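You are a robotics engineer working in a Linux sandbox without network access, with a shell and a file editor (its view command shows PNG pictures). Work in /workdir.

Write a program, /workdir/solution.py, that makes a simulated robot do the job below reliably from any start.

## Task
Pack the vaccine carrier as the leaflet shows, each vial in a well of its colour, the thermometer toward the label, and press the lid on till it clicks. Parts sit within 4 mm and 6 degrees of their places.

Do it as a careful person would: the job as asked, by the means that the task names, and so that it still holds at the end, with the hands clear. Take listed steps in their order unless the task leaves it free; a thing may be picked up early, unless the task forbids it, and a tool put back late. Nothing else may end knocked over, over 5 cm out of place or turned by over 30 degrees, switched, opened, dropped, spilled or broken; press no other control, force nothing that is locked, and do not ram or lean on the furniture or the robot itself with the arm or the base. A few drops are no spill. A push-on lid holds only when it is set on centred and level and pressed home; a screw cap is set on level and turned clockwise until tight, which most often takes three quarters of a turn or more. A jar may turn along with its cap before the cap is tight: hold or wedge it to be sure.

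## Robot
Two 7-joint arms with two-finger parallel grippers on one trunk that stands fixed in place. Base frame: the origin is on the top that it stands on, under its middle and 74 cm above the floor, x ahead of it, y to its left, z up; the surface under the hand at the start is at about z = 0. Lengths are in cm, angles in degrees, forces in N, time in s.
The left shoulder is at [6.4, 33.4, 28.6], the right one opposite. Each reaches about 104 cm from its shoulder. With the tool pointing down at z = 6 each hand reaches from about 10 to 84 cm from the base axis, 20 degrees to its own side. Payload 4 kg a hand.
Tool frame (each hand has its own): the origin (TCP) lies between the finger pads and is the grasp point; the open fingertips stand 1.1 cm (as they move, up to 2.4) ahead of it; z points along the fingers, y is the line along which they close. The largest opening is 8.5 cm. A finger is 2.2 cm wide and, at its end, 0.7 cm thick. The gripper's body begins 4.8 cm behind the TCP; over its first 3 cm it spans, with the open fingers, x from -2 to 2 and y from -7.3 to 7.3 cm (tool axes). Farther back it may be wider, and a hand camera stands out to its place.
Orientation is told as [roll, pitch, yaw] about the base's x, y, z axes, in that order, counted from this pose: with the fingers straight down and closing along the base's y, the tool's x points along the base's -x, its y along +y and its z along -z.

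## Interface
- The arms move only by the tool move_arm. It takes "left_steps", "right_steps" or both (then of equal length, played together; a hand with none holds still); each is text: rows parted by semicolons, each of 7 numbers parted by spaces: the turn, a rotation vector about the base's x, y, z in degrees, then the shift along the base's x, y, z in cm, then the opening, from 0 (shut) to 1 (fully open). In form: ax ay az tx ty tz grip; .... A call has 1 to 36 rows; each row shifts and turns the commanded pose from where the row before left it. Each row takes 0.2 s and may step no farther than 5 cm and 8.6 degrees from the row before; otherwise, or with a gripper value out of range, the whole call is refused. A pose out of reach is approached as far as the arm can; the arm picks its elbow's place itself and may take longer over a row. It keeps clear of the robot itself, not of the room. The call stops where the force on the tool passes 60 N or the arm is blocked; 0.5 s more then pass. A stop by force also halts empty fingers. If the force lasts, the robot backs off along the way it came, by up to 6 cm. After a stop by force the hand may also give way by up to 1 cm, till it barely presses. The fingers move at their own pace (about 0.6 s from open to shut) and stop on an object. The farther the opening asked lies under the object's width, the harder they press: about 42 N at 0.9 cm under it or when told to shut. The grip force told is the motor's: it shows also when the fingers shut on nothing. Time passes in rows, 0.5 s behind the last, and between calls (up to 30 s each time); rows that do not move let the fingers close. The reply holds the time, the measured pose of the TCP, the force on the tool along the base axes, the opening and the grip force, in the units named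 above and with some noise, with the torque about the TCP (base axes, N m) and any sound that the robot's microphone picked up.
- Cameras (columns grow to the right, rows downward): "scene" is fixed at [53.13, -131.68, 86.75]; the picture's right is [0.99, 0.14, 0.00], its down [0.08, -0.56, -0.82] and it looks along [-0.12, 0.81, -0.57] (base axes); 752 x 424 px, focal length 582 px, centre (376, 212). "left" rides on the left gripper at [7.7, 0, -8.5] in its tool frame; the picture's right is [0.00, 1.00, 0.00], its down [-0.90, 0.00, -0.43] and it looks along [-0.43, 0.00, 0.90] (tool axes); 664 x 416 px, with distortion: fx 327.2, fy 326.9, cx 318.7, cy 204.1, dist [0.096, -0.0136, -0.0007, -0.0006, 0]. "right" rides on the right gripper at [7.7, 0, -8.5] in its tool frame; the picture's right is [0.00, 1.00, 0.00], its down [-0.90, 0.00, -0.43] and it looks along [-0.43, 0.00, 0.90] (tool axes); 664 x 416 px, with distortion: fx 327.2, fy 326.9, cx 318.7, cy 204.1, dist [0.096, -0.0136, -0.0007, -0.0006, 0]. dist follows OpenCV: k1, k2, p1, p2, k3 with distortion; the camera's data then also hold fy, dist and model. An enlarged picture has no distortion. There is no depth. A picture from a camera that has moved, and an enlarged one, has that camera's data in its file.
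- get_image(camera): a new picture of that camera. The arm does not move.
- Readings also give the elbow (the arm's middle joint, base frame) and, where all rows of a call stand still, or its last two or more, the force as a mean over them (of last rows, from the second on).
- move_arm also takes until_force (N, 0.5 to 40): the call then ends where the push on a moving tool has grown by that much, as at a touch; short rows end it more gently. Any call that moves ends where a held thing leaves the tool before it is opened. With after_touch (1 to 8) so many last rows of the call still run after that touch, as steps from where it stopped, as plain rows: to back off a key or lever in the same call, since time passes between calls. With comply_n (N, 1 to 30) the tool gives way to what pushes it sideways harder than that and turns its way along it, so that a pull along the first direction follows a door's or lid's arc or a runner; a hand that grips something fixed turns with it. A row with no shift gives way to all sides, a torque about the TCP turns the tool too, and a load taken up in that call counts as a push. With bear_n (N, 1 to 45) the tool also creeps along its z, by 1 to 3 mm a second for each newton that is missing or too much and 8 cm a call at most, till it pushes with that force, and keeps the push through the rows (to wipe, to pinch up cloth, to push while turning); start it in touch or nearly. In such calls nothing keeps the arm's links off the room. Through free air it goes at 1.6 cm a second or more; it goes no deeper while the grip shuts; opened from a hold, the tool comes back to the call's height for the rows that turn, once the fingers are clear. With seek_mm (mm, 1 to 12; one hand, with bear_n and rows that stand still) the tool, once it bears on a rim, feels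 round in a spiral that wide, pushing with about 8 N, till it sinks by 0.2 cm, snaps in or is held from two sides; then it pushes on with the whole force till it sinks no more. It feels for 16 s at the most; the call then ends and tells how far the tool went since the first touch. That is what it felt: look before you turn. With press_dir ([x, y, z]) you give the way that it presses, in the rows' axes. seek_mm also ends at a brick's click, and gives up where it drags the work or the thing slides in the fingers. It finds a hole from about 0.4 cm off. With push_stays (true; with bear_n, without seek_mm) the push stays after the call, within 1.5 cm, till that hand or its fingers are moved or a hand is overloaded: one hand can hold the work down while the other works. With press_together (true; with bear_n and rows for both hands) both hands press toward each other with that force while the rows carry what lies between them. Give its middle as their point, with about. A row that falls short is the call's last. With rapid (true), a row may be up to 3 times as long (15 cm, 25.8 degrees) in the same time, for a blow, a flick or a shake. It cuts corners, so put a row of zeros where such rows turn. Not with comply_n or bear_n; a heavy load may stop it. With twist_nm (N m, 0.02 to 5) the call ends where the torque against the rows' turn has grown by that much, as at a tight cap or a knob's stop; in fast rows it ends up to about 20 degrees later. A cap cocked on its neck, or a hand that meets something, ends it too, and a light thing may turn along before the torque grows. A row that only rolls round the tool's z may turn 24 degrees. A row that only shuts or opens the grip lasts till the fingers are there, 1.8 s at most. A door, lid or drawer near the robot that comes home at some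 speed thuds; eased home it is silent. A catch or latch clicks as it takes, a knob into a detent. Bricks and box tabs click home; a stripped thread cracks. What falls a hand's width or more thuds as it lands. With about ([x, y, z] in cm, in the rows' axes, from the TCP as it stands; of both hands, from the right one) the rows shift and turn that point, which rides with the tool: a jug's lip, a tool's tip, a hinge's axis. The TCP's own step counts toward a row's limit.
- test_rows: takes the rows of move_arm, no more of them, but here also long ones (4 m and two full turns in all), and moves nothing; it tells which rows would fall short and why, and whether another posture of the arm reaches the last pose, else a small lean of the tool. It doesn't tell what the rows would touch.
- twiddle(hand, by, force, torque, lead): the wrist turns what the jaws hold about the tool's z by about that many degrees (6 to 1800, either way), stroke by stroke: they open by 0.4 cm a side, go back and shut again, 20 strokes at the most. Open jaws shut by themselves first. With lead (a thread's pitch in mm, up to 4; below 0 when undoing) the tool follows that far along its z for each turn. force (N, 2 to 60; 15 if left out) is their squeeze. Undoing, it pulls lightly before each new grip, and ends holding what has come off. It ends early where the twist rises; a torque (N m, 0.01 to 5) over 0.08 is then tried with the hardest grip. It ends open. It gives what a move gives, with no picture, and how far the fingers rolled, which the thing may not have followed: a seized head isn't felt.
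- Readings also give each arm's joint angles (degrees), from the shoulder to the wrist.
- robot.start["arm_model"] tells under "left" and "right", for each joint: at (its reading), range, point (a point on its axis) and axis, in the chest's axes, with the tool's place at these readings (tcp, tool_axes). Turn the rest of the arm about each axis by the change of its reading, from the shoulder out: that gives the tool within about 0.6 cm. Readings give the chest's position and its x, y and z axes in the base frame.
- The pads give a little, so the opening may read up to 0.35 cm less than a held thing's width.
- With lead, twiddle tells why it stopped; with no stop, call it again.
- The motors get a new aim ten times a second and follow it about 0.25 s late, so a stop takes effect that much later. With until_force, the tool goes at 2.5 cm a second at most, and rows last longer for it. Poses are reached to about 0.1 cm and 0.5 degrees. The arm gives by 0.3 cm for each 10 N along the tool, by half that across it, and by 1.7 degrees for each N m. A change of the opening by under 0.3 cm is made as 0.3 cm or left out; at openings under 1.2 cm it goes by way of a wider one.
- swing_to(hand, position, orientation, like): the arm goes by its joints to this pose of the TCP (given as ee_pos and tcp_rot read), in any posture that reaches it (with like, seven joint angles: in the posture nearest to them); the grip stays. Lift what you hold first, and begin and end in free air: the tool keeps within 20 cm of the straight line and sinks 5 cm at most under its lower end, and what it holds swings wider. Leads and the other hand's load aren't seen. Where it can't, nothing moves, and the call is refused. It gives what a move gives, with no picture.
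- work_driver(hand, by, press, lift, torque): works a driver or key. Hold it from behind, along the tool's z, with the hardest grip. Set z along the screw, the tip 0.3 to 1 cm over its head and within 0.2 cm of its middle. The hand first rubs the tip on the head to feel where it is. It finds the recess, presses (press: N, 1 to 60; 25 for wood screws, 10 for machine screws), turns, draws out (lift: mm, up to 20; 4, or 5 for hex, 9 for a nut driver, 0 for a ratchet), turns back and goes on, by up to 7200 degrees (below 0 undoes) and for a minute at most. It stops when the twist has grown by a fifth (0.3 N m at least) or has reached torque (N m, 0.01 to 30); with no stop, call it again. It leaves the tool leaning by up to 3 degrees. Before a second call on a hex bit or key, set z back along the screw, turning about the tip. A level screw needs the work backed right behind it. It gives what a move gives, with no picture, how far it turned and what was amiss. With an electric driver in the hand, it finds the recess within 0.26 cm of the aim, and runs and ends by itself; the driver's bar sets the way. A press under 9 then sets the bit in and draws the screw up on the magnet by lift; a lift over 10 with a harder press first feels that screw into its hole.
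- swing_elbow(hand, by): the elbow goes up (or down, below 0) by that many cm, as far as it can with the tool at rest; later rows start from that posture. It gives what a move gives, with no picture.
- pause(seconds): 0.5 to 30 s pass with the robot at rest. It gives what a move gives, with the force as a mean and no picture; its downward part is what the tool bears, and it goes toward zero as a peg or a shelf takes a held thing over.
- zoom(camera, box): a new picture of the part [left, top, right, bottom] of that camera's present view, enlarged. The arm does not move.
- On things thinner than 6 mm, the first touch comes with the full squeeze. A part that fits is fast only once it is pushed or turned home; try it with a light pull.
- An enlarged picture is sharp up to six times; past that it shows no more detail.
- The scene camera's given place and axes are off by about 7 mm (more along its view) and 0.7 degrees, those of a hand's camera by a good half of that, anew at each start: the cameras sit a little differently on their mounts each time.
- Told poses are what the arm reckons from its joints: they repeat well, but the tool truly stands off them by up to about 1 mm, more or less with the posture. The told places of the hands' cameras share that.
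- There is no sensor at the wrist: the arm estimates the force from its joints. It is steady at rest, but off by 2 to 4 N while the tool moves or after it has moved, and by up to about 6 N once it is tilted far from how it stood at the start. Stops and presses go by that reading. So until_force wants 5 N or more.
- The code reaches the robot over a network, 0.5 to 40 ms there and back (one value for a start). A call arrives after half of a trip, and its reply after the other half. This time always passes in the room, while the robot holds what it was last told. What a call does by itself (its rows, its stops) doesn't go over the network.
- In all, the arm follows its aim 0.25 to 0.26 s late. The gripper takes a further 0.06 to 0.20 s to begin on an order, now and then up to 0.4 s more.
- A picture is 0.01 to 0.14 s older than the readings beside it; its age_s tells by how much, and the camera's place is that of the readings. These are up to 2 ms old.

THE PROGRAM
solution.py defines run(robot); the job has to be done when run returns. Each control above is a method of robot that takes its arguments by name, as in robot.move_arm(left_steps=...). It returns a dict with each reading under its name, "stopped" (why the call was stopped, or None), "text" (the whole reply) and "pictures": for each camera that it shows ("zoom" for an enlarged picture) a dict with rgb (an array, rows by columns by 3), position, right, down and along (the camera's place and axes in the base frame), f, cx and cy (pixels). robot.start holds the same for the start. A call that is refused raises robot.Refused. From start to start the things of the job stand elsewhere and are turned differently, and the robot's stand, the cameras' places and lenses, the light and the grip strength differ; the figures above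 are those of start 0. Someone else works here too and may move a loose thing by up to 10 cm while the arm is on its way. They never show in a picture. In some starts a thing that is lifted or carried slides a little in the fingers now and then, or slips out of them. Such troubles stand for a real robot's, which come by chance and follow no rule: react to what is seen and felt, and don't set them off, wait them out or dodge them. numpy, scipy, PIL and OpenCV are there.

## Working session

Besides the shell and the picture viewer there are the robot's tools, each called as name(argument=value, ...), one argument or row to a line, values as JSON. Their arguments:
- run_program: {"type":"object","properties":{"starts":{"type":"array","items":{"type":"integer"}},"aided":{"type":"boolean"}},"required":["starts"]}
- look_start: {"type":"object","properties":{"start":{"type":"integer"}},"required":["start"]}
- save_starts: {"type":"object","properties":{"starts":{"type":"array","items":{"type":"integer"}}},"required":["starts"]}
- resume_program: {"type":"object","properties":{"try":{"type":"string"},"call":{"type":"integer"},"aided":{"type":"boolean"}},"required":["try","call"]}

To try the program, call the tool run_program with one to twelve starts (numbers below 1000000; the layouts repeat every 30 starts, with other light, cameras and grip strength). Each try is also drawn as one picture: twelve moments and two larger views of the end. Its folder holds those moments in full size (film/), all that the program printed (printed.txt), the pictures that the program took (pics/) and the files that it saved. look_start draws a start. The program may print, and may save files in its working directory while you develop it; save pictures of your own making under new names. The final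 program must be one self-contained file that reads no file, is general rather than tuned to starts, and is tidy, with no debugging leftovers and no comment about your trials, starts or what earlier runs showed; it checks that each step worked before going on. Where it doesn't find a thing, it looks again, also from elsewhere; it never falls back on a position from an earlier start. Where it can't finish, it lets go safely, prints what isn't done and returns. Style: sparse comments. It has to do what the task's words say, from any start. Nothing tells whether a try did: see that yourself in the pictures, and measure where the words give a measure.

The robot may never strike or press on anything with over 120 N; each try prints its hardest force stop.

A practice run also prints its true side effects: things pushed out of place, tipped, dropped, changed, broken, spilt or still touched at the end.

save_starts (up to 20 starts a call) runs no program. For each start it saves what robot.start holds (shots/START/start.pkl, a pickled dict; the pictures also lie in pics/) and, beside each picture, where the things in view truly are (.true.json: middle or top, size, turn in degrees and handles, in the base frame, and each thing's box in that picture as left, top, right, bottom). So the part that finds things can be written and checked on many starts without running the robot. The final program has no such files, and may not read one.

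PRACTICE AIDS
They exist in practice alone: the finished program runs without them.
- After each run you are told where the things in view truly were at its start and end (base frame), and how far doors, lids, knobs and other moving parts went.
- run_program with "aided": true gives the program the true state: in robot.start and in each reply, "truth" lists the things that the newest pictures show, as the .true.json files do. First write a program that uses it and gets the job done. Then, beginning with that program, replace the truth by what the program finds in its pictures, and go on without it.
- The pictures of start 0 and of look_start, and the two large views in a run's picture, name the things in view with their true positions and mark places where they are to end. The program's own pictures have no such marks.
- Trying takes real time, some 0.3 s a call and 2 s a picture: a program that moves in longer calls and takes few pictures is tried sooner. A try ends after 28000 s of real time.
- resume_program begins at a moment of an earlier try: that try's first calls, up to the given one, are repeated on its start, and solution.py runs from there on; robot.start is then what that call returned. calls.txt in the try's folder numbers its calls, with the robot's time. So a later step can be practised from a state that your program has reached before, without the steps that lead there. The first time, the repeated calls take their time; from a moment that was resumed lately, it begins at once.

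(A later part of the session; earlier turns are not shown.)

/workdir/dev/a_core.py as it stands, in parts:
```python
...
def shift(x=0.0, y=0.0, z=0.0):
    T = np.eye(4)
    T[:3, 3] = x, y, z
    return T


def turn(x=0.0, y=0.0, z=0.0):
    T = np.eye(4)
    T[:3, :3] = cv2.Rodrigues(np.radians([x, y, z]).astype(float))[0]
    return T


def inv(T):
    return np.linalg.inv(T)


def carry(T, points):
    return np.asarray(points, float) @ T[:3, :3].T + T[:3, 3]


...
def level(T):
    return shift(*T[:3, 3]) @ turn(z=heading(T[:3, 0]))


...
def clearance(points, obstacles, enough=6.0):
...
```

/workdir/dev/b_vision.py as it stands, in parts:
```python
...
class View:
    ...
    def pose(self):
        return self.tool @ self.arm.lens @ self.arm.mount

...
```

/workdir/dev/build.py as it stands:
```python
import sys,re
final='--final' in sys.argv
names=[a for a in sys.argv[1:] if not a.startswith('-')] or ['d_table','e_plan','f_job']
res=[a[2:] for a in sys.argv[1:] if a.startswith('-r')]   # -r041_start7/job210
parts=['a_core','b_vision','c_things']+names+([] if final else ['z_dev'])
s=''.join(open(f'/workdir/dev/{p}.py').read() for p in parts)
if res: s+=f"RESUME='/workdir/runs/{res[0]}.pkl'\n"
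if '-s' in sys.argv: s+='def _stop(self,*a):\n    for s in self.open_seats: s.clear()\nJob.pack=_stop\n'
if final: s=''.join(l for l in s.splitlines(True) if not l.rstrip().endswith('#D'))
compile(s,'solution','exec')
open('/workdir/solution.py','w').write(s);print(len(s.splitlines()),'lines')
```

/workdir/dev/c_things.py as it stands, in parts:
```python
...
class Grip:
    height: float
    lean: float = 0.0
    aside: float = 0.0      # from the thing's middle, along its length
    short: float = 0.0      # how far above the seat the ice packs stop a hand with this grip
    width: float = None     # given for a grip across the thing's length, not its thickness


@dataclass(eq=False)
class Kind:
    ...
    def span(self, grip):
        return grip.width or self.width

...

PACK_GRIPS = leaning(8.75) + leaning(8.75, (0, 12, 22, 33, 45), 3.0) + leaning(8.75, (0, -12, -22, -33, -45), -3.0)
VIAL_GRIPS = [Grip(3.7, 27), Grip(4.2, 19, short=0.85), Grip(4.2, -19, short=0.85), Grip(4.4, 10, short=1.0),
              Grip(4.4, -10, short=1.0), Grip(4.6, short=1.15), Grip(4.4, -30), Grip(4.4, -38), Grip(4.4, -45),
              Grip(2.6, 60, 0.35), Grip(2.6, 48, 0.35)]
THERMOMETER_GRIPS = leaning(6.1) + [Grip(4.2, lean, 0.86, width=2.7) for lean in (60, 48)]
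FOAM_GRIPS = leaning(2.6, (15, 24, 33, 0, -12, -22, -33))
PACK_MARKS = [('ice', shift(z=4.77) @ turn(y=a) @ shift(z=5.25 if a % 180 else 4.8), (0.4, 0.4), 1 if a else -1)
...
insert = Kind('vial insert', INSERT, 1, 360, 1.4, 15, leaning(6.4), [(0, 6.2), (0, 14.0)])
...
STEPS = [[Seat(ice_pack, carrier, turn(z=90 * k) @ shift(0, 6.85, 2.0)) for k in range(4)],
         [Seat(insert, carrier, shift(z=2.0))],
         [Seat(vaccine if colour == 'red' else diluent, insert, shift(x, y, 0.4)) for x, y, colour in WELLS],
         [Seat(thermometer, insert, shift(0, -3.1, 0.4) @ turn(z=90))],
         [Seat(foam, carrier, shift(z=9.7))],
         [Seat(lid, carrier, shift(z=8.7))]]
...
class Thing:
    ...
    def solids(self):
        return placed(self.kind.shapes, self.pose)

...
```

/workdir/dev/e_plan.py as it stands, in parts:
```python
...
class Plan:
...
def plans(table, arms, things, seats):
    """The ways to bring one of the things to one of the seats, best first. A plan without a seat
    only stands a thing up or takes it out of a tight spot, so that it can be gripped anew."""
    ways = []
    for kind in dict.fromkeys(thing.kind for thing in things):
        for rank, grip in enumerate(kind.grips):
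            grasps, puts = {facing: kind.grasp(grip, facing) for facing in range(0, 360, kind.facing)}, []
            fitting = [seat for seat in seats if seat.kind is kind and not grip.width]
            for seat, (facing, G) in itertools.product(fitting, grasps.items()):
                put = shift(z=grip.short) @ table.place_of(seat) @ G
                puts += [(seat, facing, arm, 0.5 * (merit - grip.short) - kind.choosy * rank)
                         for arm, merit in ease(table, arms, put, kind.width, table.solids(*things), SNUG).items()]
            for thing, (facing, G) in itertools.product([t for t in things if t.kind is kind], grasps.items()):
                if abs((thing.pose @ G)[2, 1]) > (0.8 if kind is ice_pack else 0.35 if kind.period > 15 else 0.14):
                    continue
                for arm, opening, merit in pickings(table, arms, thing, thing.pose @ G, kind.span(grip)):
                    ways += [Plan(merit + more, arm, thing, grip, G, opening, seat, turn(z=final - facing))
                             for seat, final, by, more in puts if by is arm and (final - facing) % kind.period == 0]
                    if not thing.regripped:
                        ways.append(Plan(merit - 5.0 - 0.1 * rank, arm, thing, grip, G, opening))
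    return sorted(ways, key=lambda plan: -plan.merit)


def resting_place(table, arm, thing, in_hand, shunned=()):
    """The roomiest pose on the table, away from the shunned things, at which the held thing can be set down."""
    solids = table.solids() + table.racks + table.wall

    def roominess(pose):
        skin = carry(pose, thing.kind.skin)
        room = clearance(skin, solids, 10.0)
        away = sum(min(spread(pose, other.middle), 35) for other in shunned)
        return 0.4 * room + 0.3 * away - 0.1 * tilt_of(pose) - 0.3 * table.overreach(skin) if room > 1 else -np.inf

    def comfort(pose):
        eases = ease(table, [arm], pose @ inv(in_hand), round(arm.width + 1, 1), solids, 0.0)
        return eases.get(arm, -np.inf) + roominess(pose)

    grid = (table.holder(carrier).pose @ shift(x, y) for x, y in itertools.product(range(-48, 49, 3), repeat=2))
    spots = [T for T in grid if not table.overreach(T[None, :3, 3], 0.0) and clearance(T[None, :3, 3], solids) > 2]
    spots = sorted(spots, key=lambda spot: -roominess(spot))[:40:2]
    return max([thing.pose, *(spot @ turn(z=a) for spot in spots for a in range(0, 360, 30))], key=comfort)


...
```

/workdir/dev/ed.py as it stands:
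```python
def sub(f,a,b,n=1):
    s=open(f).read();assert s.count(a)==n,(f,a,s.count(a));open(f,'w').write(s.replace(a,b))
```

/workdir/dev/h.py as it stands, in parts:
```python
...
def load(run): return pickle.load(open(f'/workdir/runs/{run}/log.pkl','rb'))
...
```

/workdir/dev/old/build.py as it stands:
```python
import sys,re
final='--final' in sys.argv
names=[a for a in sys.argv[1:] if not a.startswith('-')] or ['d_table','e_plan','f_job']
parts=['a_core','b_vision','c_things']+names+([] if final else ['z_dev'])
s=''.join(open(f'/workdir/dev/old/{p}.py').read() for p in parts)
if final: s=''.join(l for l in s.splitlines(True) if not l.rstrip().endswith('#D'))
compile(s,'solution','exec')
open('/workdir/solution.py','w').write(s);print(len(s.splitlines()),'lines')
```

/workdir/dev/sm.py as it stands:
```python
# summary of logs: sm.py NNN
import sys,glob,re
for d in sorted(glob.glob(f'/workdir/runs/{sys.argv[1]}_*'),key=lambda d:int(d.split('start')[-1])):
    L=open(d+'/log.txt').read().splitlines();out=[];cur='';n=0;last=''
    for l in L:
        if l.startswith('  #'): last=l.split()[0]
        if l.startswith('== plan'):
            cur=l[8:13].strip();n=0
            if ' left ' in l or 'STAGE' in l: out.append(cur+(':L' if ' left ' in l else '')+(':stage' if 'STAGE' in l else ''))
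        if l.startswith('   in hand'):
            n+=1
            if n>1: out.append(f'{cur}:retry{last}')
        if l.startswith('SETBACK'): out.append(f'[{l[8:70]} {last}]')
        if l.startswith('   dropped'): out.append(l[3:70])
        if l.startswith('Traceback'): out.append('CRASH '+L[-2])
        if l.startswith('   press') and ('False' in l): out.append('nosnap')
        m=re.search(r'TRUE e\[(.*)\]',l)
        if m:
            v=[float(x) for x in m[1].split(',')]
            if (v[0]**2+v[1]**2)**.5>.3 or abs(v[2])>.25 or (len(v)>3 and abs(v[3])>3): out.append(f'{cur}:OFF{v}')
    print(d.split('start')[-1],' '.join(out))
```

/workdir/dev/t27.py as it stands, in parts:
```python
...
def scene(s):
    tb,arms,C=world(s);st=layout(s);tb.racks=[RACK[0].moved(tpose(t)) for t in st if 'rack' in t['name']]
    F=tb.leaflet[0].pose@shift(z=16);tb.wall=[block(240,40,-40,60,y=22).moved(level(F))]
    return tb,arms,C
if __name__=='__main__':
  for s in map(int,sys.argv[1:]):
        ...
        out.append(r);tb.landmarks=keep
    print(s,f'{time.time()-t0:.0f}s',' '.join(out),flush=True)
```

run_program(
  starts=[90,92,94,95,97,99,101,102,104,106,108,110],
)

```text
start 90: the program ran to its end; ended at 699 s after 417 calls; force stops 0; side effects: none; picture: runs/051_start90/film.png
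truly, at the start (base frame, cm): ice pack middle [48.8, -23.4, 5.2], turned 51.0 degrees; ice pack middle [53.4, -27.2, 5.2], turned 51.0 degrees; ice pack middle [58.0, -57.1, 4.8], turned -44.0 degrees; ice pack middle [46.6, -50.0, 4.8], turned -49.0 degrees; vial insert middle [13.1, -7.0, 3.6], turned -28.0 degrees; vaccine vial middle [9.2, 2.5, 2.5], turned 22.0 degrees; vaccine vial middle [16.9, 14.0, 2.5], turned 66.0 degrees; diluent vial middle [13.7, -27.5, 2.5], turned -5.0 degrees; diluent vial middle [22.4, 1.5, 2.5], turned 18.0 degrees; thermometer middle [10.7, 9.1, 3.4], turned -14.0 degrees; foam pad middle [24.0, -42.3, 1.7], turned -159.0 degrees; carrier lid middle [43.5, 7.6, 4.6], turned -142.0 degrees; vaccine carrier middle [31.5, -18.0, 4.9], turned -45.0 degrees; ice pack rack middle [55.7, -29.1, 1.3], turned -39.0 degrees; leaflet middle [73.3, -18.6, 13.3], turned -53.0 degrees
truly, at the end (base frame, cm): ice pack middle [36.3, -13.1, 6.8], turned -45.0 degrees; ice pack middle [26.7, -13.2, 6.8], turned -135.0 degrees; ice pack middle [26.7, -22.9, 6.8], turned 135.0 degrees; ice pack middle [36.4, -22.9, 6.8], turned 45.0 degrees; carrier lid middle [31.5, -18.0, 13.3], turned -45.0 degrees; vaccine carrier middle [31.5, -18.0, 4.9], turned -45.0 degrees; ice pack rack middle [55.7, -29.1, 1.3], turned -39.0 degrees
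The carrier is packed and its lid has clicked shut.

start 92: the program ran to its end; ended at 662 s after 382 calls; force stops 0; side effects: none; picture: runs/051_start92/film.png
truly, at the start (base frame, cm): ice pack middle [61.6, -37.8, 5.2], turned 46.0 degrees; ice pack middle [54.4, -28.0, 5.2], turned 45.0 degrees; ice pack middle [58.7, -32.3, 5.2], turned 45.0 degrees; ice pack middle [31.9, -44.3, 4.8], turned -163.0 degrees; vial insert middle [13.9, -10.8, 3.6], turned -40.0 degrees; vaccine vial middle [24.2, 17.0, 2.5], turned -49.0 degrees; vaccine vial middle [20.3, 14.7, 2.5], turned -142.0 degrees; diluent vial middle [44.0, -8.2, 2.5], turned -158.0 degrees; diluent vial middle [20.7, -1.6, 2.5], turned -103.0 degrees; thermometer middle [11.4, 4.9, 3.4], turned -19.0 degrees; foam pad middle [42.0, -34.3, 1.7], turned -40.0 degrees; carrier lid middle [40.1, 10.4, 4.6], turned -58.0 degrees; vaccine carrier middle [31.5, -18.0, 4.9], turned -45.0 degrees; leaflet middle [73.2, -19.8, 13.3], turned -49.0 degrees; ice pack rack middle [56.5, -30.2, 1.3], turned -45.0 degrees
truly, at the end (base frame, cm): ice pack middle [36.4, -22.8, 6.8], turned 45.0 degrees; ice pack middle [36.3, -13.1, 6.8], turned -45.0 degrees; ice pack middle [26.7, -13.1, 6.8], turned -135.0 degrees; ice pack middle [26.7, -22.8, 6.8], turned 135.0 degrees; diluent vial middle [35.2, -17.9, 4.9], turned -68.0 degrees; foam pad middle [31.5, -17.9, 11.4], turned -135.0 degrees; carrier lid middle [31.5, -18.0, 13.3], turned 135.0 degrees; vaccine carrier middle [31.5, -18.0, 4.9], turned -45.0 degrees; ice pack rack middle [56.5, -30.1, 1.3], turned -45.0 degrees
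The carrier is packed and its lid has clicked shut.

start 94: the program ran to its end; ended at 672 s after 398 calls; force stops 0; side effects: none; picture: runs/051_start94/film.png
truly, at the start (base frame, cm): ice pack middle [49.9, -23.5, 5.2], turned 43.0 degrees; ice pack middle [54.0, -27.9, 5.2], turned 43.0 degrees; ice pack middle [58.0, -32.4, 5.2], turned 43.0 degrees; ice pack middle [70.1, -45.5, 4.8], turned 61.0 degrees; vial insert middle [15.3, -6.2, 3.6], turned -18.0 degrees; vaccine vial middle [25.4, 4.0, 2.5], turned 175.0 degrees; vaccine vial middle [25.5, 17.5, 2.5], turned -64.0 degrees; diluent vial middle [17.5, 14.3, 2.5], turned -137.0 degrees; diluent vial middle [11.9, 15.9, 2.5], turned 50.0 degrees; thermometer middle [10.5, 5.3, 3.4], turned 34.0 degrees; foam pad middle [42.0, -38.0, 1.7], turned -140.0 degrees; carrier lid middle [43.5, 8.9, 4.6], turned -44.0 degrees; ice pack rack middle [56.0, -30.1, 1.3], turned -47.0 degrees; vaccine carrier middle [31.5, -18.0, 4.9], turned -45.0 degrees; leaflet middle [73.5, -20.4, 13.3], turned -49.0 degrees
truly, at the end (base frame, cm): ice pack middle [36.3, -22.8, 6.8], turned 45.0 degrees; ice pack middle [26.7, -22.9, 6.8], turned -45.0 degrees; ice pack middle [26.7, -13.1, 6.8], turned -135.0 degrees; ice pack middle [36.3, -13.2, 6.8], turned 135.0 degrees; foam pad middle [31.4, -18.1, 11.4], turned 135.0 degrees; carrier lid middle [31.5, -18.0, 13.3], turned 135.0 degrees; vaccine carrier middle [31.5, -18.0, 4.9], turned -45.0 degrees; ice pack rack middle [56.0, -30.1, 1.3], turned -47.0 degrees
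The carrier is packed and its lid has clicked shut.

start 95: the program ran to its end; ended at 853 s after 480 calls; force stops 0; side effects: none; picture: runs/051_start95/film.png
truly, at the start (base frame, cm): ice pack middle [50.2, -16.2, 5.2], turned 47.0 degrees; ice pack middle [47.5, 2.0, 4.8], turned 58.0 degrees; ice pack middle [59.0, -24.4, 5.2], turned 47.0 degrees; ice pack middle [61.7, -42.8, 4.8], turned -7.0 degrees; vial insert middle [20.1, 2.9, 3.6], turned -38.0 degrees; vaccine vial middle [8.6, 10.8, 2.5], turned 79.0 degrees; vaccine vial middle [26.4, -26.0, 2.5], turned 136.0 degrees; diluent vial middle [24.7, 12.0, 2.5], turned -164.0 degrees; diluent vial middle [38.3, 2.2, 2.5], turned 162.0 degrees; thermometer middle [11.9, 6.9, 3.4], turned 9.0 degrees; foam pad middle [47.3, -32.6, 1.7], turned -160.0 degrees; carrier lid middle [41.9, 20.0, 4.6], turned -55.0 degrees; leaflet middle [73.6, -11.6, 13.3], turned -51.0 degrees; vaccine carrier middle [31.5, -11.0, 4.9], turned -45.0 degrees; ice pack rack middle [56.8, -22.4, 1.3], turned -43.0 degrees
truly, at the end (base frame, cm): ice pack middle [36.4, -15.8, 6.8], turned 45.0 degrees; ice pack middle [26.7, -6.1, 6.8], turned 45.0 degrees; ice pack middle [36.4, -6.1, 6.8], turned -45.0 degrees; ice pack middle [26.7, -15.7, 6.8], turned 135.0 degrees; vial insert middle [31.4, -11.0, 5.6], turned -44.0 degrees; vaccine vial middle [31.4, -7.2, 4.9], turned 19.0 degrees; vaccine vial middle [27.6, -11.0, 4.9], turned -87.0 degrees; diluent vial middle [35.3, -11.0, 4.9], turned 17.0 degrees; diluent vial middle [31.5, -14.8, 4.9], turned -168.0 degrees; thermometer middle [29.3, -13.2, 5.8], turned 45.0 degrees; foam pad middle [31.3, -10.9, 11.4], turned -135.0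 degrees; carrier lid middle [31.5, -11.0, 13.3], turned 135.0 degrees; vaccine carrier middle [31.5, -11.0, 4.9], turned -45.0 degrees; ice pack rack middle [56.8, -22.4, 1.3], turned -43.0 degrees
Setback: the vial insert slipped out of the fingers.
Setback: the foam pad is not where it was.
The carrier is packed and its lid has clicked shut.

start 97: the program ran to its end; ended at 951 s after 552 calls; force stops 0; side effects: none; picture: runs/051_start97/film.png
truly, at the start (base frame, cm): ice pack middle [50.1, -22.8, 5.2], turned 42.0 degrees; ice pack middle [67.8, -44.9, 4.8], turned -60.0 degrees; ice pack middle [58.1, -31.7, 5.2], turned 42.0 degrees; ice pack middle [60.1, -49.3, 4.8], turned 155.0 degrees; vial insert middle [13.0, -4.2, 3.6], turned 123.0 degrees; vaccine vial middle [24.7, 14.8, 2.5], turned 180.0 degrees; vaccine vial middle [53.2, -3.3, 2.5], turned -169.0 degrees; diluent vial middle [13.5, -29.4, 2.5], turned -42.0 degrees; diluent vial middle [33.5, 22.0, 2.5], turned -4.0 degrees; thermometer middle [17.4, 12.9, 3.4], turned -4.0 degrees; foam pad middle [41.5, -40.4, 1.7], turned 85.0 degrees; carrier lid middle [42.7, 9.2, 4.6], turned -43.0 degrees; vaccine carrier middle [31.5, -18.0, 4.9], turned -45.0 degrees; ice pack rack middle [56.1, -29.5, 1.3], turned -48.0 degrees; leaflet middle [73.6, -18.6, 13.3], turned -51.0 degrees
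truly, at the end (base frame, cm): ice pack middle [36.3, -22.8, 6.8], turned 45.0 degrees; ice pack middle [36.3, -13.2, 6.8], turned -45.0 degrees; ice pack middle [26.7, -13.1, 6.8], turned -135.0 degrees; ice pack middle [26.7, -22.8, 6.8], turned -45.0 degrees; vaccine vial middle [27.6, -18.3, 4.9], turned 40.0 degrees; diluent vial middle [31.5, -22.0, 4.9], turned -91.0 degrees; foam pad middle [31.4, -18.0, 11.4], turned -45.0 degrees; carrier lid middle [31.5, -18.0, 13.3], turned 135.0 degrees; vaccine carrier middle [31.5, -18.0, 4.9], turned -45.0 degrees; ice pack rack middle [56.1, -29.4, 1.3], turned -48.0 degrees
Setback: the ice pack slipped out of the fingers.
Setback: the ice pack slipped out of the fingers.
Setback: the diluent vial is not where it was.
The carrier is packed and its lid has clicked shut.

start 99: the program ran to its end; ended at 717 s after 402 calls; force stops 0; side effects: none; picture: runs/051_start99/film.png
truly, at the start (base frame, cm): ice pack middle [50.5, -1.3, 4.8], turned 174.0 degrees; ice pack middle [44.0, -50.4, 4.8], turned 89.0 degrees; ice pack middle [58.7, -31.6, 5.2], turned 46.0 degrees; ice pack middle [65.3, -48.5, 4.8], turned -149.0 degrees; vial insert middle [11.7, -6.2, 3.6], turned -45.0 degrees; vaccine vial middle [46.9, -8.3, 2.5], turned -54.0 degrees; vaccine vial middle [24.2, 4.7, 2.5], turned -88.0 degrees; diluent vial middle [11.9, 16.5, 2.5], turned -103.0 degrees; diluent vial middle [22.8, -30.4, 2.5], turned -30.0 degrees; thermometer middle [8.2, 7.6, 3.4], turned 17.0 degrees; foam pad middle [38.0, -37.7, 1.7], turned 128.0 degrees; carrier lid middle [37.2, 14.7, 4.6], turned 143.0 degrees; ice pack rack middle [56.6, -29.5, 1.3], turned -44.0 degrees; vaccine carrier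 middle [31.5, -18.0, 4.9], turned -45.0 degrees; leaflet middle [73.7, -19.8, 13.3], turned -51.0 degrees
truly, at the end (base frame, cm): ice pack middle [26.7, -22.8, 6.8], turned -45.0 degrees; ice pack middle [36.3, -13.2, 6.8], turned 135.0 degrees; ice pack middle [36.4, -22.9, 6.8], turned -135.0 degrees; ice pack middle [26.7, -13.2, 6.8], turned -135.0 degrees; vial insert middle [31.4, -18.0, 5.6], turned -44.0 degrees; vaccine vial middle [27.6, -18.1, 4.9], turned -169.0 degrees; vaccine vial middle [31.4, -14.3, 4.9], turned 2.0 degrees; diluent vial middle [31.5, -21.8, 4.9], turned -12.0 degrees; diluent vial middle [35.2, -17.9, 4.9], turned 101.0 degrees; foam pad middle [31.7, -17.8, 11.4], turned 45.0 degrees; carrier lid middle [31.5, -18.0, 13.3], turned -45.0 degrees; vaccine carrier middle [31.5, -18.0, 4.9], turned -45.0 degrees; ice pack rack middle [56.6, -29.5, 1.3], turned -44.0 degrees
The carrier is packed and its lid has clicked shut.

start 101: the program ran to its end; ended at 746 s after 463 calls; force stops 0; side effects: none; picture: runs/051_start101/film.png
truly, at the start (base frame, cm): ice pack middle [46.3, -26.7, 5.2], turned 38.0 degrees; ice pack middle [49.9, -31.4, 5.2], turned 38.0 degrees; ice pack middle [60.3, -53.7, 4.8], turned -146.0 degrees; ice pack middle [57.2, -40.9, 5.2], turned 38.0 degrees; vial insert middle [13.0, -7.5, 3.6], turned -47.0 degrees; vaccine vial middle [48.6, -14.3, 2.5], turned -19.0 degrees; vaccine vial middle [27.2, 20.7, 2.5], turned 151.0 degrees; diluent vial middle [8.0, 1.3, 2.5], turned -159.0 degrees; diluent vial middle [26.8, 3.7, 2.5], turned 46.0 degrees; thermometer middle [17.4, 4.4, 3.4], turned 45.0 degrees; foam pad middle [30.3, -45.6, 1.7], turned -79.0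 degrees; carrier lid middle [41.1, 10.0, 4.6], turned -51.0 degrees; ice pack rack middle [51.8, -33.8, 1.3], turned -52.0 degrees; vaccine carrier middle [31.5, -18.0, 4.9], turned -45.0 degrees; leaflet middle [77.4, -23.7, 13.3], turned -53.0 degrees
truly, at the end (base frame, cm): ice pack middle [26.7, -13.2, 6.8], turned 45.0 degrees; ice pack middle [26.7, -22.8, 6.8], turned -45.0 degrees; vaccine vial middle [27.5, -18.0, 4.9], turned -79.0 degrees; carrier lid middle [31.5, -18.0, 13.3], turned 135.0 degrees; vaccine carrier middle [31.5, -18.0, 4.9], turned -45.0 degrees; ice pack rack middle [51.7, -33.8, 1.3], turned -52.0 degrees
Setback: the foam pad does not sit in its place.
The carrier is packed and its lid has clicked shut.

start 102: the program ran to its end; ended at 708 s after 427 calls; force stops 0; side effects: none; picture: runs/051_start102/film.png
truly, at the start (base frame, cm): ice pack middle [49.0, -25.0, 5.2], turned 49.0 degrees; ice pack middle [53.5, -28.9, 5.2], turned 49.0 degrees; ice pack middle [64.5, -51.4, 4.8], turned 70.0 degrees; ice pack middle [62.6, -36.8, 5.2], turned 49.0 degrees; vial insert middle [14.2, -9.7, 3.6], turned -43.0 degrees; vaccine vial middle [48.6, -4.8, 2.5], turned 133.0 degrees; vaccine vial middle [23.4, 17.7, 2.5], turned 77.0 degrees; diluent vial middle [8.8, -2.8, 2.5], turned -55.0 degrees; diluent vial middle [14.3, 17.8, 2.5], turned -150.0 degrees; thermometer middle [16.3, 0.5, 3.4], turned 23.0 degrees; foam pad middle [40.2, -41.2, 1.7], turned -70.0 degrees; carrier lid middle [43.8, 12.6, 4.6], turned 42.0 degrees; vaccine carrier middle [31.5, -18.0, 4.9], turned -45.0 degrees; ice pack rack middle [55.8, -30.9, 1.3], turned -41.0 degrees
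truly, at the end (base frame, cm): ice pack middle [26.7, -13.2, 6.8], turned -135.0 degrees; ice pack middle [26.6, -22.9, 6.8], turned 135.0 degrees; ice pack middle [36.3, -13.1, 6.8], turned 135.0 degrees; ice pack middle [36.4, -22.8, 6.8], turned -135.0 degrees; vaccine vial middle [27.5, -18.0, 4.9], turned 76.0 degrees; foam pad middle [31.5, -17.9, 11.4], turned 134.0 degrees; carrier lid middle [31.5, -18.0, 13.3], turned 135.0 degrees; vaccine carrier middle [31.5, -18.0, 4.9], turned -45.0 degrees; ice pack rack middle [55.8, -30.9, 1.3], turned -41.0 degrees
Setback: the lid is not where it was.
The carrier is packed and its lid has clicked shut.

start 104: the program ran to its end; ended at 657 s after 389 calls; force stops 0; side effects: none; picture: runs/051_start104/film.png
truly, at the start (base frame, cm): ice pack middle [50.6, -16.7, 5.2], turned 38.0 degrees; ice pack middle [54.3, -21.4, 5.2], turned 38.0 degrees; ice pack middle [58.0, -26.1, 5.2], turned 38.0 degrees; ice pack middle [49.6, -37.0, 4.8], turned -114.0 degrees; vial insert middle [14.4, 3.6, 3.6], turned -51.0 degrees; vaccine vial middle [26.5, 15.2, 2.5], turned -138.0 degrees; vaccine vial middle [23.4, 9.9, 2.5], turned 91.0 degrees; diluent vial middle [12.5, -15.3, 2.5], turned 165.0 degrees; diluent vial middle [29.3, 21.0, 2.5], turned 36.0 degrees; thermometer middle [18.9, 14.8, 3.4], turned -7.0 degrees; foam pad middle [38.3, -31.7, 1.7], turned -44.0 degrees; carrier lid middle [44.0, 11.6, 4.6], turned -137.0 degrees; vaccine carrier middle [31.5, -11.0, 4.9], turned -45.0 degrees; ice pack rack middle [56.1, -23.8, 1.3], turned -52.0 degrees; leaflet middle [73.0, -11.9, 13.3], turned -52.0 degrees
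truly, at the end (base frame, cm): ice pack middle [36.2, -15.8, 6.8], turned 45.0 degrees; ice pack middle [26.6, -15.8, 6.8], turned -45.0 degrees; ice pack middle [36.3, -6.1, 6.8], turned 135.0 degrees; carrier lid middle [31.5, -11.0, 13.3], turned -45.0 degrees; vaccine carrier middle [31.5, -11.0, 4.9], turned -45.0 degrees; ice pack rack middle [56.1, -23.8, 1.3], turned -52.0 degrees
The carrier is packed and its lid has clicked shut.

start 106: the program ran to its end; ended at 668 s after 397 calls; force stops 0; side effects: none; picture: runs/051_start106/film.png
truly, at the start (base frame, cm): ice pack middle [50.1, -21.5, 5.2], turned 42.0 degrees; ice pack middle [68.7, -49.1, 4.8], turned 168.0 degrees; ice pack middle [62.2, -34.8, 5.2], turned 42.0 degrees; vial insert middle [8.6, -12.3, 3.6], turned -59.0 degrees; vaccine vial middle [14.7, 16.1, 2.5], turned 63.0 degrees; vaccine vial middle [28.7, 2.2, 2.5], turned -132.0 degrees; diluent vial middle [21.2, 5.6, 2.5], turned -178.0 degrees; diluent vial middle [22.0, 11.8, 2.5], turned 77.0 degrees; thermometer middle [16.1, -2.4, 3.4], turned 11.0 degrees; foam pad middle [38.3, -49.1, 1.7], turned -85.0 degrees; carrier lid middle [43.5, 10.8, 4.6], turned -134.0 degrees; leaflet middle [73.6, -18.6, 13.3], turned -51.0 degrees; vaccine carrier middle [31.5, -18.0, 4.9], turned -45.0 degrees; ice pack rack middle [56.1, -28.1, 1.3], turned -48.0 degrees
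truly, at the end (base frame, cm): ice pack middle [36.4, -22.9, 6.8], turned 45.0 degrees; ice pack middle [36.3, -13.1, 6.8], turned -45.0 degrees; carrier lid middle [31.5, -18.0, 13.3], turned -45.0 degrees; vaccine carrier middle [31.5, -18.0, 4.9], turned -45.0 degrees; ice pack rack middle [56.1, -28.1, 1.3], turned -48.0 degrees
The carrier is packed and its lid has clicked shut.

start 108: the program ran to its end; ended at 732 s after 459 calls; force stops 0; side effects: none; picture: runs/051_start108/film.png
truly, at the start (base frame, cm): ice pack middle [40.1, -34.1, 5.2], turned -2.0 degrees; ice pack middle [55.5, -12.9, 4.8], turned 112.0 degrees; ice pack middle [39.7, -46.1, 5.2], turned -2.0 degrees; ice pack middle [26.3, -51.8, 4.8], turned -155.0 degrees; vial insert middle [20.4, 3.4, 3.6], turned 173.0 degrees; vaccine vial middle [48.7, -10.8, 2.5], turned -122.0 degrees; diluent vial middle [45.1, -4.9, 2.5], turned 65.0 degrees; diluent vial middle [63.7, -14.4, 2.5], turned -102.0 degrees; thermometer middle [36.6, 15.6, 3.4], turned -5.0 degrees; foam pad middle [24.1, -40.0, 1.7], turned 165.0 degrees; carrier lid middle [56.7, 11.6, 4.6], turned -7.0 degrees; leaflet middle [58.9, -45.2, 13.3], turned -96.0 degrees; ice pack rack middle [39.8, -43.1, 1.3], turned -92.0 degrees; vaccine carrier middle [29.5, -15.0, 4.9], turned -90.0 degrees
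truly, at the end (base frame, cm): ice pack middle [29.6, -21.8, 6.8], turned 0.0 degrees; ice pack middle [36.4, -15.0, 6.8], turned 90.0 degrees; vaccine vial middle [26.7, -12.4, 4.9], turned -77.0 degrees; diluent vial middle [26.7, -17.8, 4.9], turned 143.0 degrees; diluent vial middle [32.1, -17.7, 4.9], turned -102.0 degrees; carrier lid middle [29.5, -15.0, 13.3], turned -90.0 degrees; vaccine carrier middle [29.5, -15.0, 4.9], turned -90.0 degrees; ice pack rack middle [39.8, -43.1, 1.3], turned -92.0 degrees
Setback: the foam pad does not sit in its place.
The carrier is packed and its lid has clicked shut.

start 110: the program ran to its end; ended at 704 s after 410 calls; force stops 0; side effects: none; picture: runs/051_start110/film.png
truly, at the start (base frame, cm): ice pack middle [50.1, -21.8, 5.2], turned 42.0 degrees; ice pack middle [48.3, -45.0, 4.8], turned -113.0 degrees; ice pack middle [50.9, -29.0, 5.1], turned -140.0 degrees; ice pack middle [61.0, -51.8, 4.8], turned 73.0 degrees; vial insert middle [10.3, -7.1, 3.6], turned -54.0 degrees; vaccine vial middle [0.1, 12.2, 2.5], turned 33.0 degrees; vaccine vial middle [21.2, -28.9, 2.5], turned 171.0 degrees; diluent vial middle [26.0, 17.0, 2.5], turned 176.0 degrees; diluent vial middle [6.7, 12.5, 2.5], turned 158.0 degrees; thermometer middle [16.6, 3.4, 3.4], turned 40.0 degrees; foam pad middle [37.5, -39.2, 1.7], turned 45.0 degrees; carrier lid middle [41.3, 8.3, 4.6], turned -142.0 degrees; vaccine carrier middle [31.5, -18.0, 4.9], turned -45.0 degrees; ice pack rack middle [56.1, -28.5, 1.3], turned -48.0 degrees; leaflet middle [73.6, -18.6, 13.3], turned -51.0 degrees
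truly, at the end (base frame, cm): ice pack middle [26.7, -13.2, 6.8], turned 45.0 degrees; ice pack middle [36.3, -13.2, 6.8], turned -45.0 degrees; ice pack middle [26.7, -22.8, 6.8], turned 135.0 degrees; ice pack middle [36.3, -22.8, 6.8], turned 45.0 degrees; vial insert middle [31.6, -17.9, 5.6], turned -45.0 degrees; vaccine vial middle [31.6, -14.1, 4.9], turned -72.0 degrees; vaccine vial middle [27.8, -17.9, 4.9], turned 110.0 degrees; diluent vial middle [35.3, -18.0, 4.9], turned -124.0 degrees; diluent vial middle [31.6, -21.6, 4.9], turned -112.0 degrees; thermometer middle [29.4, -20.0, 5.8], turned 44.0 degrees; foam pad middle [31.4, -18.0, 11.4], turned -45.0 degrees; carrier lid middle [31.5, -18.0, 13.3], turned -45.0 degrees; vaccine carrier middle [31.5, -18.0, 4.9], turned -45.0 degrees; ice pack rack middle [56.1, -28.5, 1.3], turned -48.0 degrees
The carrier is packed and its lid has clicked shut.
```

```bash
cd /workdir/dev; python3 sm.py 051; cd ../runs; grep -n -B8 "SETBACK the foam pad is not" 051_start95/log.txt | cut -c1-140; grep "found foam" 051_start95/log.txt; for s in 101 108; do echo == $s; grep -A60 "== plan foam" 051_start$s/log.txt | grep "plan\|audit\|in hand\|lower\|grip" | cut -c1-130; done; grep "audit vial insert\|wells" 051_start97/log.txt
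```

```text
90 dilue:stage
92 
94 
95 dropped at [20.14, 2.89, 20.93] 0.0 29.8 [the vial insert slipped out of the fingers #35] vacci:L [the foam pad is not where it was #81]
97 dropped at [50.02, -22.81, 18.18] 0.0 19.5 [the ice pack slipped out of the fingers #15] dropped at [50.01, -22.87, 18.73] 0.0 19.3 [the ice pack slipped out of the fingers #27] dilue:stage [the diluent vial is not where it was #80] dilue:stage
99 dilue:L
101 [the foam pad does not sit in its place #71]
102 [the lid is not where it was #49]
104 
106 
108 [the foam pad does not sit in its place #71]
110 vacci:L
230-   carrier [0.01, -0.04] 0.07 0.79 [540.0]
231-   audit thermometer [1.0] TRUE 
232--- snapshot 381
233-== plan foam pad [47.28, -32.61, 0.2] right 6.35 0 lean 15 0.0 tilt 0.0 
234-  #80 sight cpu 76.14 call 386 [16.0, 16.0, 5.0]
235-   sight 0.04 0.05 0.94 [180.0] 
236-  #81 sight cpu 76.25 call 388 [17.0, 32.0, 7.0]
237-   sight 0.0 0.0 0.0 [247.0] 
238:SETBACK the foam pad is not where it was
   found foam pad [47.27, -32.59, 1.79] 0.0 0.9 11
   found foam pad [47.28, -32.61, 1.85] 0.0 0.88 6
   found foam pad [39.5, -29.16, 1.72] 0.0 0.77 10
== 101
== plan foam pad [30.31, -45.62, 0.2] right 3.81 0 lean -12 0.0 tilt 0.0 
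   grip 1.36 5.8
  #65 gripped_pose cpu 59.28 call 350 [-17.0, 32.0, 4.0]
   gripped [-0.01, 0.0, 0.0] 0.79 [180.0] 
   in hand [-0.12, 0.13, 0.29] [0.01, 0.21, -0.33] 0.78 [181.0] w 1.36 
   lower 6 0.23 [-0.07, 0.02] [0.3, -0.5, 0.3] w 1.36
   audit foam pad [-0.41, 0.38, -0.07] [-0.0, -0.0, 0.0] 0.79 [24.0, 16.0, 15.0, 7.0, 11.0] TRUE 
   audit foam pad [-0.34, 0.35, 0.03] [-0.0, -0.0, -0.0] 0.81 [18.0, 16.0, 14.0, 12.0, 15.0] TRUE 
== plan foam pad [31.5, -17.55, 9.73] right 6.33 0 lean 15 0.0 tilt 0.0 
   grip 1.4 12.5
  #87 gripped_pose cpu 70.68 call 412 [-3.0, 20.0, -25.0]
   gripped [-0.09, -0.09, -0.02] 0.53 [217.0] 
   in hand [-0.1, 0.03, 0.33] [0.0, -0.2, -0.12] 0.63 [215.0] w 1.32 
   lower 6 0.25 [0.07, 0.06] [-0.1, -0.9, -1.3] w 1.32
   audit foam pad [0.01, 0.23, -0.07] [-0.0, 0.0, 0.0] 0.86 [21.0, 15.0, 14.0, 15.0, 14.0] TRUE 
== plan lid [37.15, 18.09, 0.07] right 6.34 0 lean 0.0 0.0 tilt 0.0 
   grip 1.56 38.5
  #96 gripped_pose cpu 72.88 call 447 [55.0, 51.0, -7.0]
   gripped [-0.0, -0.02, -0.0] 0.49 [184.0] 
   in hand [-0.0, -0.01, 0.12] [-0.1, 0.32, 0.06] 0.71 [185.0] w 1.56 
   lower 6 0.36 [0.05, 0.04] [0.6, 1.2, -1.8] w 1.56
== 108
== plan foam pad [24.04, -40.08, 0.19] right 2.97 0 lean -22 0.0 tilt 0.0 
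   grip 1.44 10.3
  #65 gripped_pose cpu 51.42 call 342 [-16.0, 33.0, 4.0]
   gripped [-0.08, 0.04, 0.03] 0.97 [199.0] 
   in hand [0.1, 0.01, -0.16] [0.01, -0.08, 0.01] 0.85 [195.0] w 1.37 
   lower 6 0.14 [0.03, 0.02] [-2.1, -1.7, 0.7] w 1.37
   audit foam pad [-0.0, 0.35, -0.04] [0.0, 0.0, -0.0] 0.86 [21.0, 13.0, 14.0, 16.0, 16.0] TRUE 
   audit foam pad [0.01, 0.33, -0.06] [0.0, -0.0, -0.0] 0.82 [21.0, 12.0, 13.0, 16.0, 14.0] TRUE 
== plan foam pad [29.84, -15.06, 9.64] right 5.91 0 lean 15 0.0 tilt 0.0 
   grip 1.44 9.1
  #87 gripped_pose cpu 63.41 call 407 [78.0, 24.0, 40.0]
   gripped [0.03, 0.07, 0.01] 0.64 [225.0] 
   in hand [-0.0, -0.11, 0.03] [-0.01, -0.61, 0.13] 0.89 [219.0] w 1.37 
   lower 6 0.3 [0.02, 0.04] [-1.1, -0.5, 0.9] w 1.37
   audit foam pad [-0.07, 0.19, -0.04] [0.0, -0.0, -0.0] 0.83 [23.0, 14.0, 13.0, 13.0, 14.0] TRUE 
== plan lid [56.72, 11.47, 0.54] right 5.41 0 lean 0.0 0.0 tilt 0.0 
   grip 1.6 28.6
  #96 gripped_pose cpu 65.85 call 444 [32.0, 65.0, -33.0]
   gripped [-0.0, 0.06, 0.0] 0.49 [198.0] 
   in hand [-0.0, -0.02, -0.32] [-0.06, 0.14, -0.18] 0.76 [200.0] w 1.6 
   lower 6 0.36 [-0.02, -0.1] [0.3, -2.6, -0.8] w 1.6
   audit vial insert [0.03, 0.02, 0.0] [-0.0, 0.0, 0.04] 0.92 [110.0] TRUE 
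   wells [0.03, -0.05] 0.19 0.86 [49.0]
   wells [-0.05, 0.02] 0.36 0.62 [32.0]
   wells [-0.07, -0.02] 0.29 0.73 [111.0]
   wells [0.03, -0.02] -0.74 0.52 [56.0]
   wells [0.02, 0.06] 0.54 0.56 [96.0]
```

```bash
cd /workdir/dev; cat > t50.py <<'EOF'
from t27 import *
# coverage: a vial or thermometer lying near where it stood
def solve_it(tb,arms,th):
    r=''
    for k in range(3):
        W=plans(tb,arms,[th],[])
        if not W: return r+'NONE'
        p=W[0];tb.loose.remove(th);p.arm.width=th.kind.span(p.grip);P=resting_place(tb,p.arm,th,inv(p.grasp));tb.loose.append(th)
        r+=f'{p.arm.side[0]}{p.grip.lean}:';same=P is th.pose;th.pose=P
        if th.upright: return r+('UP' if any(w.seat for w in plans(tb,arms,[th],[s for st in STEPS for s in st if s.kind is th.kind])) else 'UPBAD')
        if same: return r+'SAME'
    return r+'LOOP'
if __name__=='__main__':
  for s in map(int,sys.argv[1:]):
    rng=np.random.default_rng(s);out=[];t0=time.time();tb,arms,C=scene(s)
    for idx in [i for i,t in enumerate(tb.loose) if t.kind in(vaccine,diluent,thermometer)]:
        tb,arms,C=scene(s);th=tb.loose[idx];k=th.kind
        tb.packed+=[Thing(x.kind,C@x.pose) for x in STEPS[0]+STEPS[1]];tb.loose=[t for t in tb.loose if t.kind not in(ice_pack,insert) and (k is not thermometer or t.kind.period>15)]
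        for n in range(200):
            P=shift(*(th.pose[:2,3]+rng.normal(0,3.5,2)),k.mishaps[0][1])@turn(z=rng.uniform(0,360))@turn(x=90)@inv(k.middle)
            if clearance(carry(P,k.skin),tb.solids(th)+tb.racks,0)>-.05: break
        th.pose=P;out.append(f'{k.name[0]}{P[:2,3].round().astype(int).tolist()}'.replace(' ','')+solve_it(tb,arms,th))
    print(s,f'{time.time()-t0:.0f}s',' '.join(out),flush=True)
EOF
(timeout 560 python3 t50.py 0 1 2 3 4 5 6 7 > /tmp/o1 2>&1 &); timeout 560 python3 t50.py 8 9 10 11 12 13 18 20; sleep 10; cat /tmp/o1
```

```text
8 3s v[44,-3]r60:UP v[13,12]NONE d[57,13]NONE d[44,-6]NONE t[18,9]l60:UP
9 3s v[46,-9]NONE v[25,8]NONE d[12,28]l48:UP d[26,-33]NONE t[3,12]r60:UP
10 2s v[42,-16]NONE v[18,0]NONE d[12,10]r60:UP d[57,1]NONE t[13,8]NONE
11 0s v[50,-12]NONE d[11,3]NONE d[21,7]NONE t[17,6]NONE
12 3s v[46,0]NONE v[23,24]NONE d[8,-5]l60:UP d[18,15]NONE t[8,-2]r60:UP
13 10s v[26,26]l60:UP v[31,5]r60:UP d[23,2]r60:UP d[17,13]r60:UP t[7,-7]NONE
18 2s v[35,4]r60:UP v[47,-11]NONE d[58,-8]NONE d[66,-13]NONE t[41,18]NONE
20 7s v[-3,18]r60:UP v[21,-25]NONE d[25,13]r60:UP d[7,12]r60:UP t[13,3]NONE
0 2s v[9,4]NONE v[19,14]r60:UP d[19,-27]NONE d[18,2]NONE t[6,8]NONE
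1 3s v[42,-4]r60:UP v[17,11]NONE d[28,4]NONE t[5,-3]r48:UP
2 1s v[27,16]NONE v[14,21]NONE d[40,-6]NONE d[17,3]NONE t[9,-1]r60:UP
3 3s v[19,3]NONE v[1,18]NONE d[28,23]NONE d[27,18]r48:UP t[21,11]NONE
4 3s v[23,6]l60:UP v[26,10]NONE d[17,17]NONE d[12,14]NONE t[12,10]NONE
5 3s v[6,4]NONE v[24,-26]r60:UP d[28,13]NONE d[39,4]NONE t[10,10]r60:UP
6 5s v[36,32]l60:UP v[25,10]NONE d[14,12]r60:UP d[23,17]NONE t[13,15]NONE
7 5s v[27,16]r60:UP v[52,-3]NONE d[16,-24]NONE d[29,23]l60:UP t[18,6]NONE
```

```bash
cd /workdir/dev; python3 - <<'EOF'
from h import *
for s in (0,1,3,7,10):
    L=load(f'039_start{s}');R={}
    for e in L[-14:]:
        for t in e['truth'] or []:
            if t.get('tilt',0)>4 or t['foot_top_z'][0]>.6: R[t['name'],tuple(np.round(t['centre']))]=(np.round(t['centre'],1).tolist(),round(t.get('tilt',0)))
    print(s,[(k[0][:5],*v) for k,v in R.items()])
EOF
```

```text
0 [('ice p', [48.3, -23.3, 5.3], 10), ('ice p', [47.5, -31.6, 5.4], 36), ('vacci', [12.3, 0.5, 1.2], 90), ('dilue', [24.7, -5.8, 1.2], 90), ('therm', [3.3, 10.7, 0.6], 90)]
1 [('ice p', [69.7, -52.9, 1.4], 90), ('vacci', [51.1, 1.0, 1.2], 90), ('dilue', [23.5, 2.6, 1.2], 90), ('therm', [13.0, -6.6, 0.8], 87)]
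3 [('ice p', [43.2, -39.0, 1.4], 90), ('ice p', [65.7, -32.0, 3.2], 110), ('vacci', [11.7, 14.2, 1.2], 90), ('dilue', [17.7, 28.3, 1.2], 90), ('therm', [20.8, 8.5, 0.6], 90)]
7 [('ice p', [44.6, -35.4, 1.4], 90), ('ice p', [54.8, -24.5, 4.0], 90), ('vacci', [27.2, 5.6, 1.2], 90)]
10 [('vacci', [20.1, -0.2, 1.2], 90), ('dilue', [57.4, -4.3, 1.3], 88)]
```

```bash
cd /workdir/dev; cat > /tmp/e5.py <<'EOF'
import sys; sys.path.insert(0,'/workdir/dev')
from ed import sub
f='c_things.py'
sub(f,"""    width: float = None     # given for a grip across the thing's length, not its thickness
""","""    width: float = None     # given for a grip across the thing's length, not its thickness
    makeshift: bool = False # can move a lying thing, but not stand it up
""")
sub(f,"""PACK_GRIPS = ""","""def from_above(height, aside, width=None):
    \"\"\"Grips on a lying thing, with the camera toward its head or its foot.\"\"\"
    return [Grip(height, side * lean, side * (aside + 0.015 * abs(lean - 90)), width=width, makeshift=True)
            for lean in (90, 70, 110) for side in (1, -1)]


PACK_GRIPS = """)
sub(f,"Grip(2.6, 60, 0.35), Grip(2.6, 48, 0.35)]","Grip(2.6, 60, 0.35), Grip(2.6, 48, 0.35), *from_above(2.2, 0.0)]")
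sub(f,"for lean in (60, 48)]\n","for lean in (60, 48)] + from_above(3.4, 0.5, 2.7)\n")
f='e_plan.py'
sub(f,"Plan(merit - 5.0 - 0.1 * rank, arm, thing, grip, G, opening))","Plan(merit - 5.0 - 0.1 * rank - 12 * grip.makeshift, arm, thing, grip, G, opening))")
sub(f,'''    """The roomiest pose on the table, away from the shunned things, at which the held thing can be set down."""''',
'''    """The roomiest pose on the table, away from the shunned things, at which the held thing can be set down:
    upright if the grip allows it, else lying so that the next grip will."""''')
sub(f,"""    return max([thing.pose, *(spot @ turn(z=a) for spot in spots for a in range(0, 360, 30))], key=comfort)
""","""    places = [spot @ turn(z=a) for spot in spots for a in range(0, 360, 30)]
    if not thing.upright:
        rest = inv(level(thing.middle)) @ thing.pose
        places += [place @ shift(z=-carry(rest, thing.kind.skin)[:, 2].min()) @ rest for place in places]
    comforts = [(comfort(pose), pose) for pose in [thing.pose, *places]]
    return next((pose for merit, pose in sorted(comforts, key=lambda pair: -pair[0])
                 if merit > -np.inf and promising(Thing(thing.kind, pose))), thing.pose)
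""")
sub(f,"""    grid = (table.holder""","""    def promising(laid):
        return laid.upright or any(not plan.grip.makeshift for plan in plans(table, [arm], [laid], []))

    grid = (table.holder""")
EOF
python3 /tmp/e5.py; (timeout 560 python3 t50.py 0 1 2 3 4 5 6 7 > /tmp/o1 2>&1 &); timeout 560 python3 t50.py 8 9 10 11 12 13 18 20; sleep 20; cat /tmp/o1
```

```text
8 17s v[44,-3]r60:UP v[13,12]r90:r60:UP d[57,13]r-90:r60:UP d[44,-6]r-70:r60:UP t[18,9]l60:UP
9 13s v[46,-9]r70:r60:UP v[25,8]r-70:r60:UP d[12,28]l48:UP d[26,-33]NONE t[3,12]r60:UP
10 10s v[42,-16]NONE v[18,0]r90:r60:UP d[12,10]r60:UP d[57,1]NONE t[13,8]r90:r60:UP
11 15s v[50,-12]r-70:r60:UP d[11,3]r-110:r60:UP d[21,7]r70:r60:UP t[17,6]r90:r60:UP
12 18s v[46,0]r-70:r60:UP v[23,24]r-90:r60:UP d[8,-5]l60:UP d[18,15]r90:r60:UP t[8,-2]r60:UP
13 14s v[26,26]l60:UP v[31,5]r60:UP d[23,2]r60:UP d[17,13]r60:UP t[7,-7]r70:UP
18 19s v[35,4]r60:UP v[47,-11]r90:r60:UP d[58,-8]r-90:r60:UP d[66,-13]r-90:r60:UP t[41,18]r90:r60:UP
20 12s v[-3,18]r60:UP v[21,-25]NONE d[25,13]r60:UP d[7,12]r60:UP t[13,3]r90:r60:UP
0 8s v[9,4]NONE v[19,14]r60:UP d[19,-27]NONE d[18,2]r-90:r60:UP t[6,8]NONE
1 13s v[42,-4]r60:UP v[17,11]r90:r60:UP d[28,4]r110:r60:UP t[5,-3]r48:UP
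2 13s v[27,16]NONE v[14,21]r-90:r60:UP d[40,-6]l-70:r60:UP d[17,3]r90:r60:UP t[9,-1]r60:UP
3 15s v[19,3]r-90:r60:UP v[1,18]r-110:r60:UP d[28,23]NONE d[27,18]r48:UP t[21,11]r90:r60:UP
4 14s v[23,6]r-90:r60:UP v[26,10]NONE d[17,17]r-110:r60:UP d[12,14]r90:r60:UP t[12,10]r-90:r60:UP
5 17s v[6,4]r70:r60:UP v[24,-26]r60:UP d[28,13]r110:r60:UP d[39,4]r110:r60:UP t[10,10]r60:UP
6 18s v[36,32]l60:UP v[25,10]r-90:r60:UP d[14,12]r60:UP d[23,17]r90:r60:UP t[13,15]r-90:r60:UP
7 14s v[27,16]r60:UP v[52,-3]r-90:r60:UP d[16,-24]NONE d[29,23]l60:UP t[18,6]r90:r60:UP
```

```bash
cd /workdir/dev; python3 build.py -rfresh154
```

```text
1865 lines
```

resume_program(
  try="039_start10",
  call=154,
  aided=true,
)

```text
start 10: the program ran to its end; ended at 1248 s after 417 calls; force stops 0; side effects: vc vial is still touched; picture: runs/052_start10/film.png
truly, at the start (base frame, cm): ice pack middle [46.9, -26.2, 5.2], turned 43.0 degrees; ice pack middle [51.0, -30.5, 5.2], turned 43.0 degrees; ice pack middle [55.2, -34.9, 5.2], turned 43.0 degrees; ice pack middle [65.8, -45.6, 4.8], turned -8.0 degrees; vial insert middle [10.4, -11.6, 3.6], turned 150.0 degrees; vaccine vial middle [42.8, -16.9, 2.5], turned 141.0 degrees; vaccine vial middle [16.5, -0.5, 2.5], turned 38.0 degrees; diluent vial middle [16.0, 14.3, 2.5], turned -124.0 degrees; diluent vial middle [56.4, -0.3, 2.5], turned 152.0 degrees; thermometer middle [13.8, 7.4, 3.4], turned 42.0 degrees; foam pad middle [39.9, -52.9, 1.7], turned 58.0 degrees; carrier lid middle [35.2, 8.5, 4.6], turned -51.0 degrees; ice pack rack middle [53.1, -32.7, 1.3], turned -47.0 degrees; vaccine carrier middle [27.9, -21.6, 4.9], turned -45.0 degrees; leaflet middle [70.4, -22.8, 13.3], turned -50.0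 degrees
truly, at the end (base frame, cm): ice pack middle [23.1, -26.3, 6.8], turned 135.0 degrees; ice pack middle [23.1, -16.8, 6.8], turned -135.0 degrees; ice pack middle [32.8, -26.4, 6.8], turned -134.0 degrees; ice pack middle [32.8, -16.6, 6.8], turned 135.0 degrees; vial insert middle [28.1, -21.6, 5.6], turned -45.0 degrees; vaccine vial middle [24.2, -21.6, 4.9], turned 65.0 degrees; vaccine vial middle [7.1, 18.6, 23.4], turned 24.0 degrees; diluent vial middle [57.4, -4.3, 1.3], turned -165.0 degrees; thermometer middle [13.7, 7.3, 3.4], turned 35.0 degrees; foam pad middle [39.9, -52.9, 1.7], turned 58.0 degrees; carrier lid middle [35.2, 8.5, 4.6], turned -51.0 degrees
Setback: the diluent vial cannot be reached.
Setback: the right arm was stopped: fell short.
Setback: the right arm was stopped: fell short.
Setback: the right arm was stopped: fell short.
Setback: the right arm was stopped: fell short.
Setback: the right arm was stopped: fell short.
Setback: the right arm was stopped: fell short.
Setback: the right arm was stopped: fell short.
Setback: the right arm was stopped: fell short.
Setback: the right arm was stopped: fell short.
Setback: the right arm was stopped: fell short.
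Setback: the right arm was stopped: fell short.
Setback: the right arm was stopped: fell short.
Giving up. Not packed: vaccine vial, diluent vial, thermometer, foam pad, lid
```

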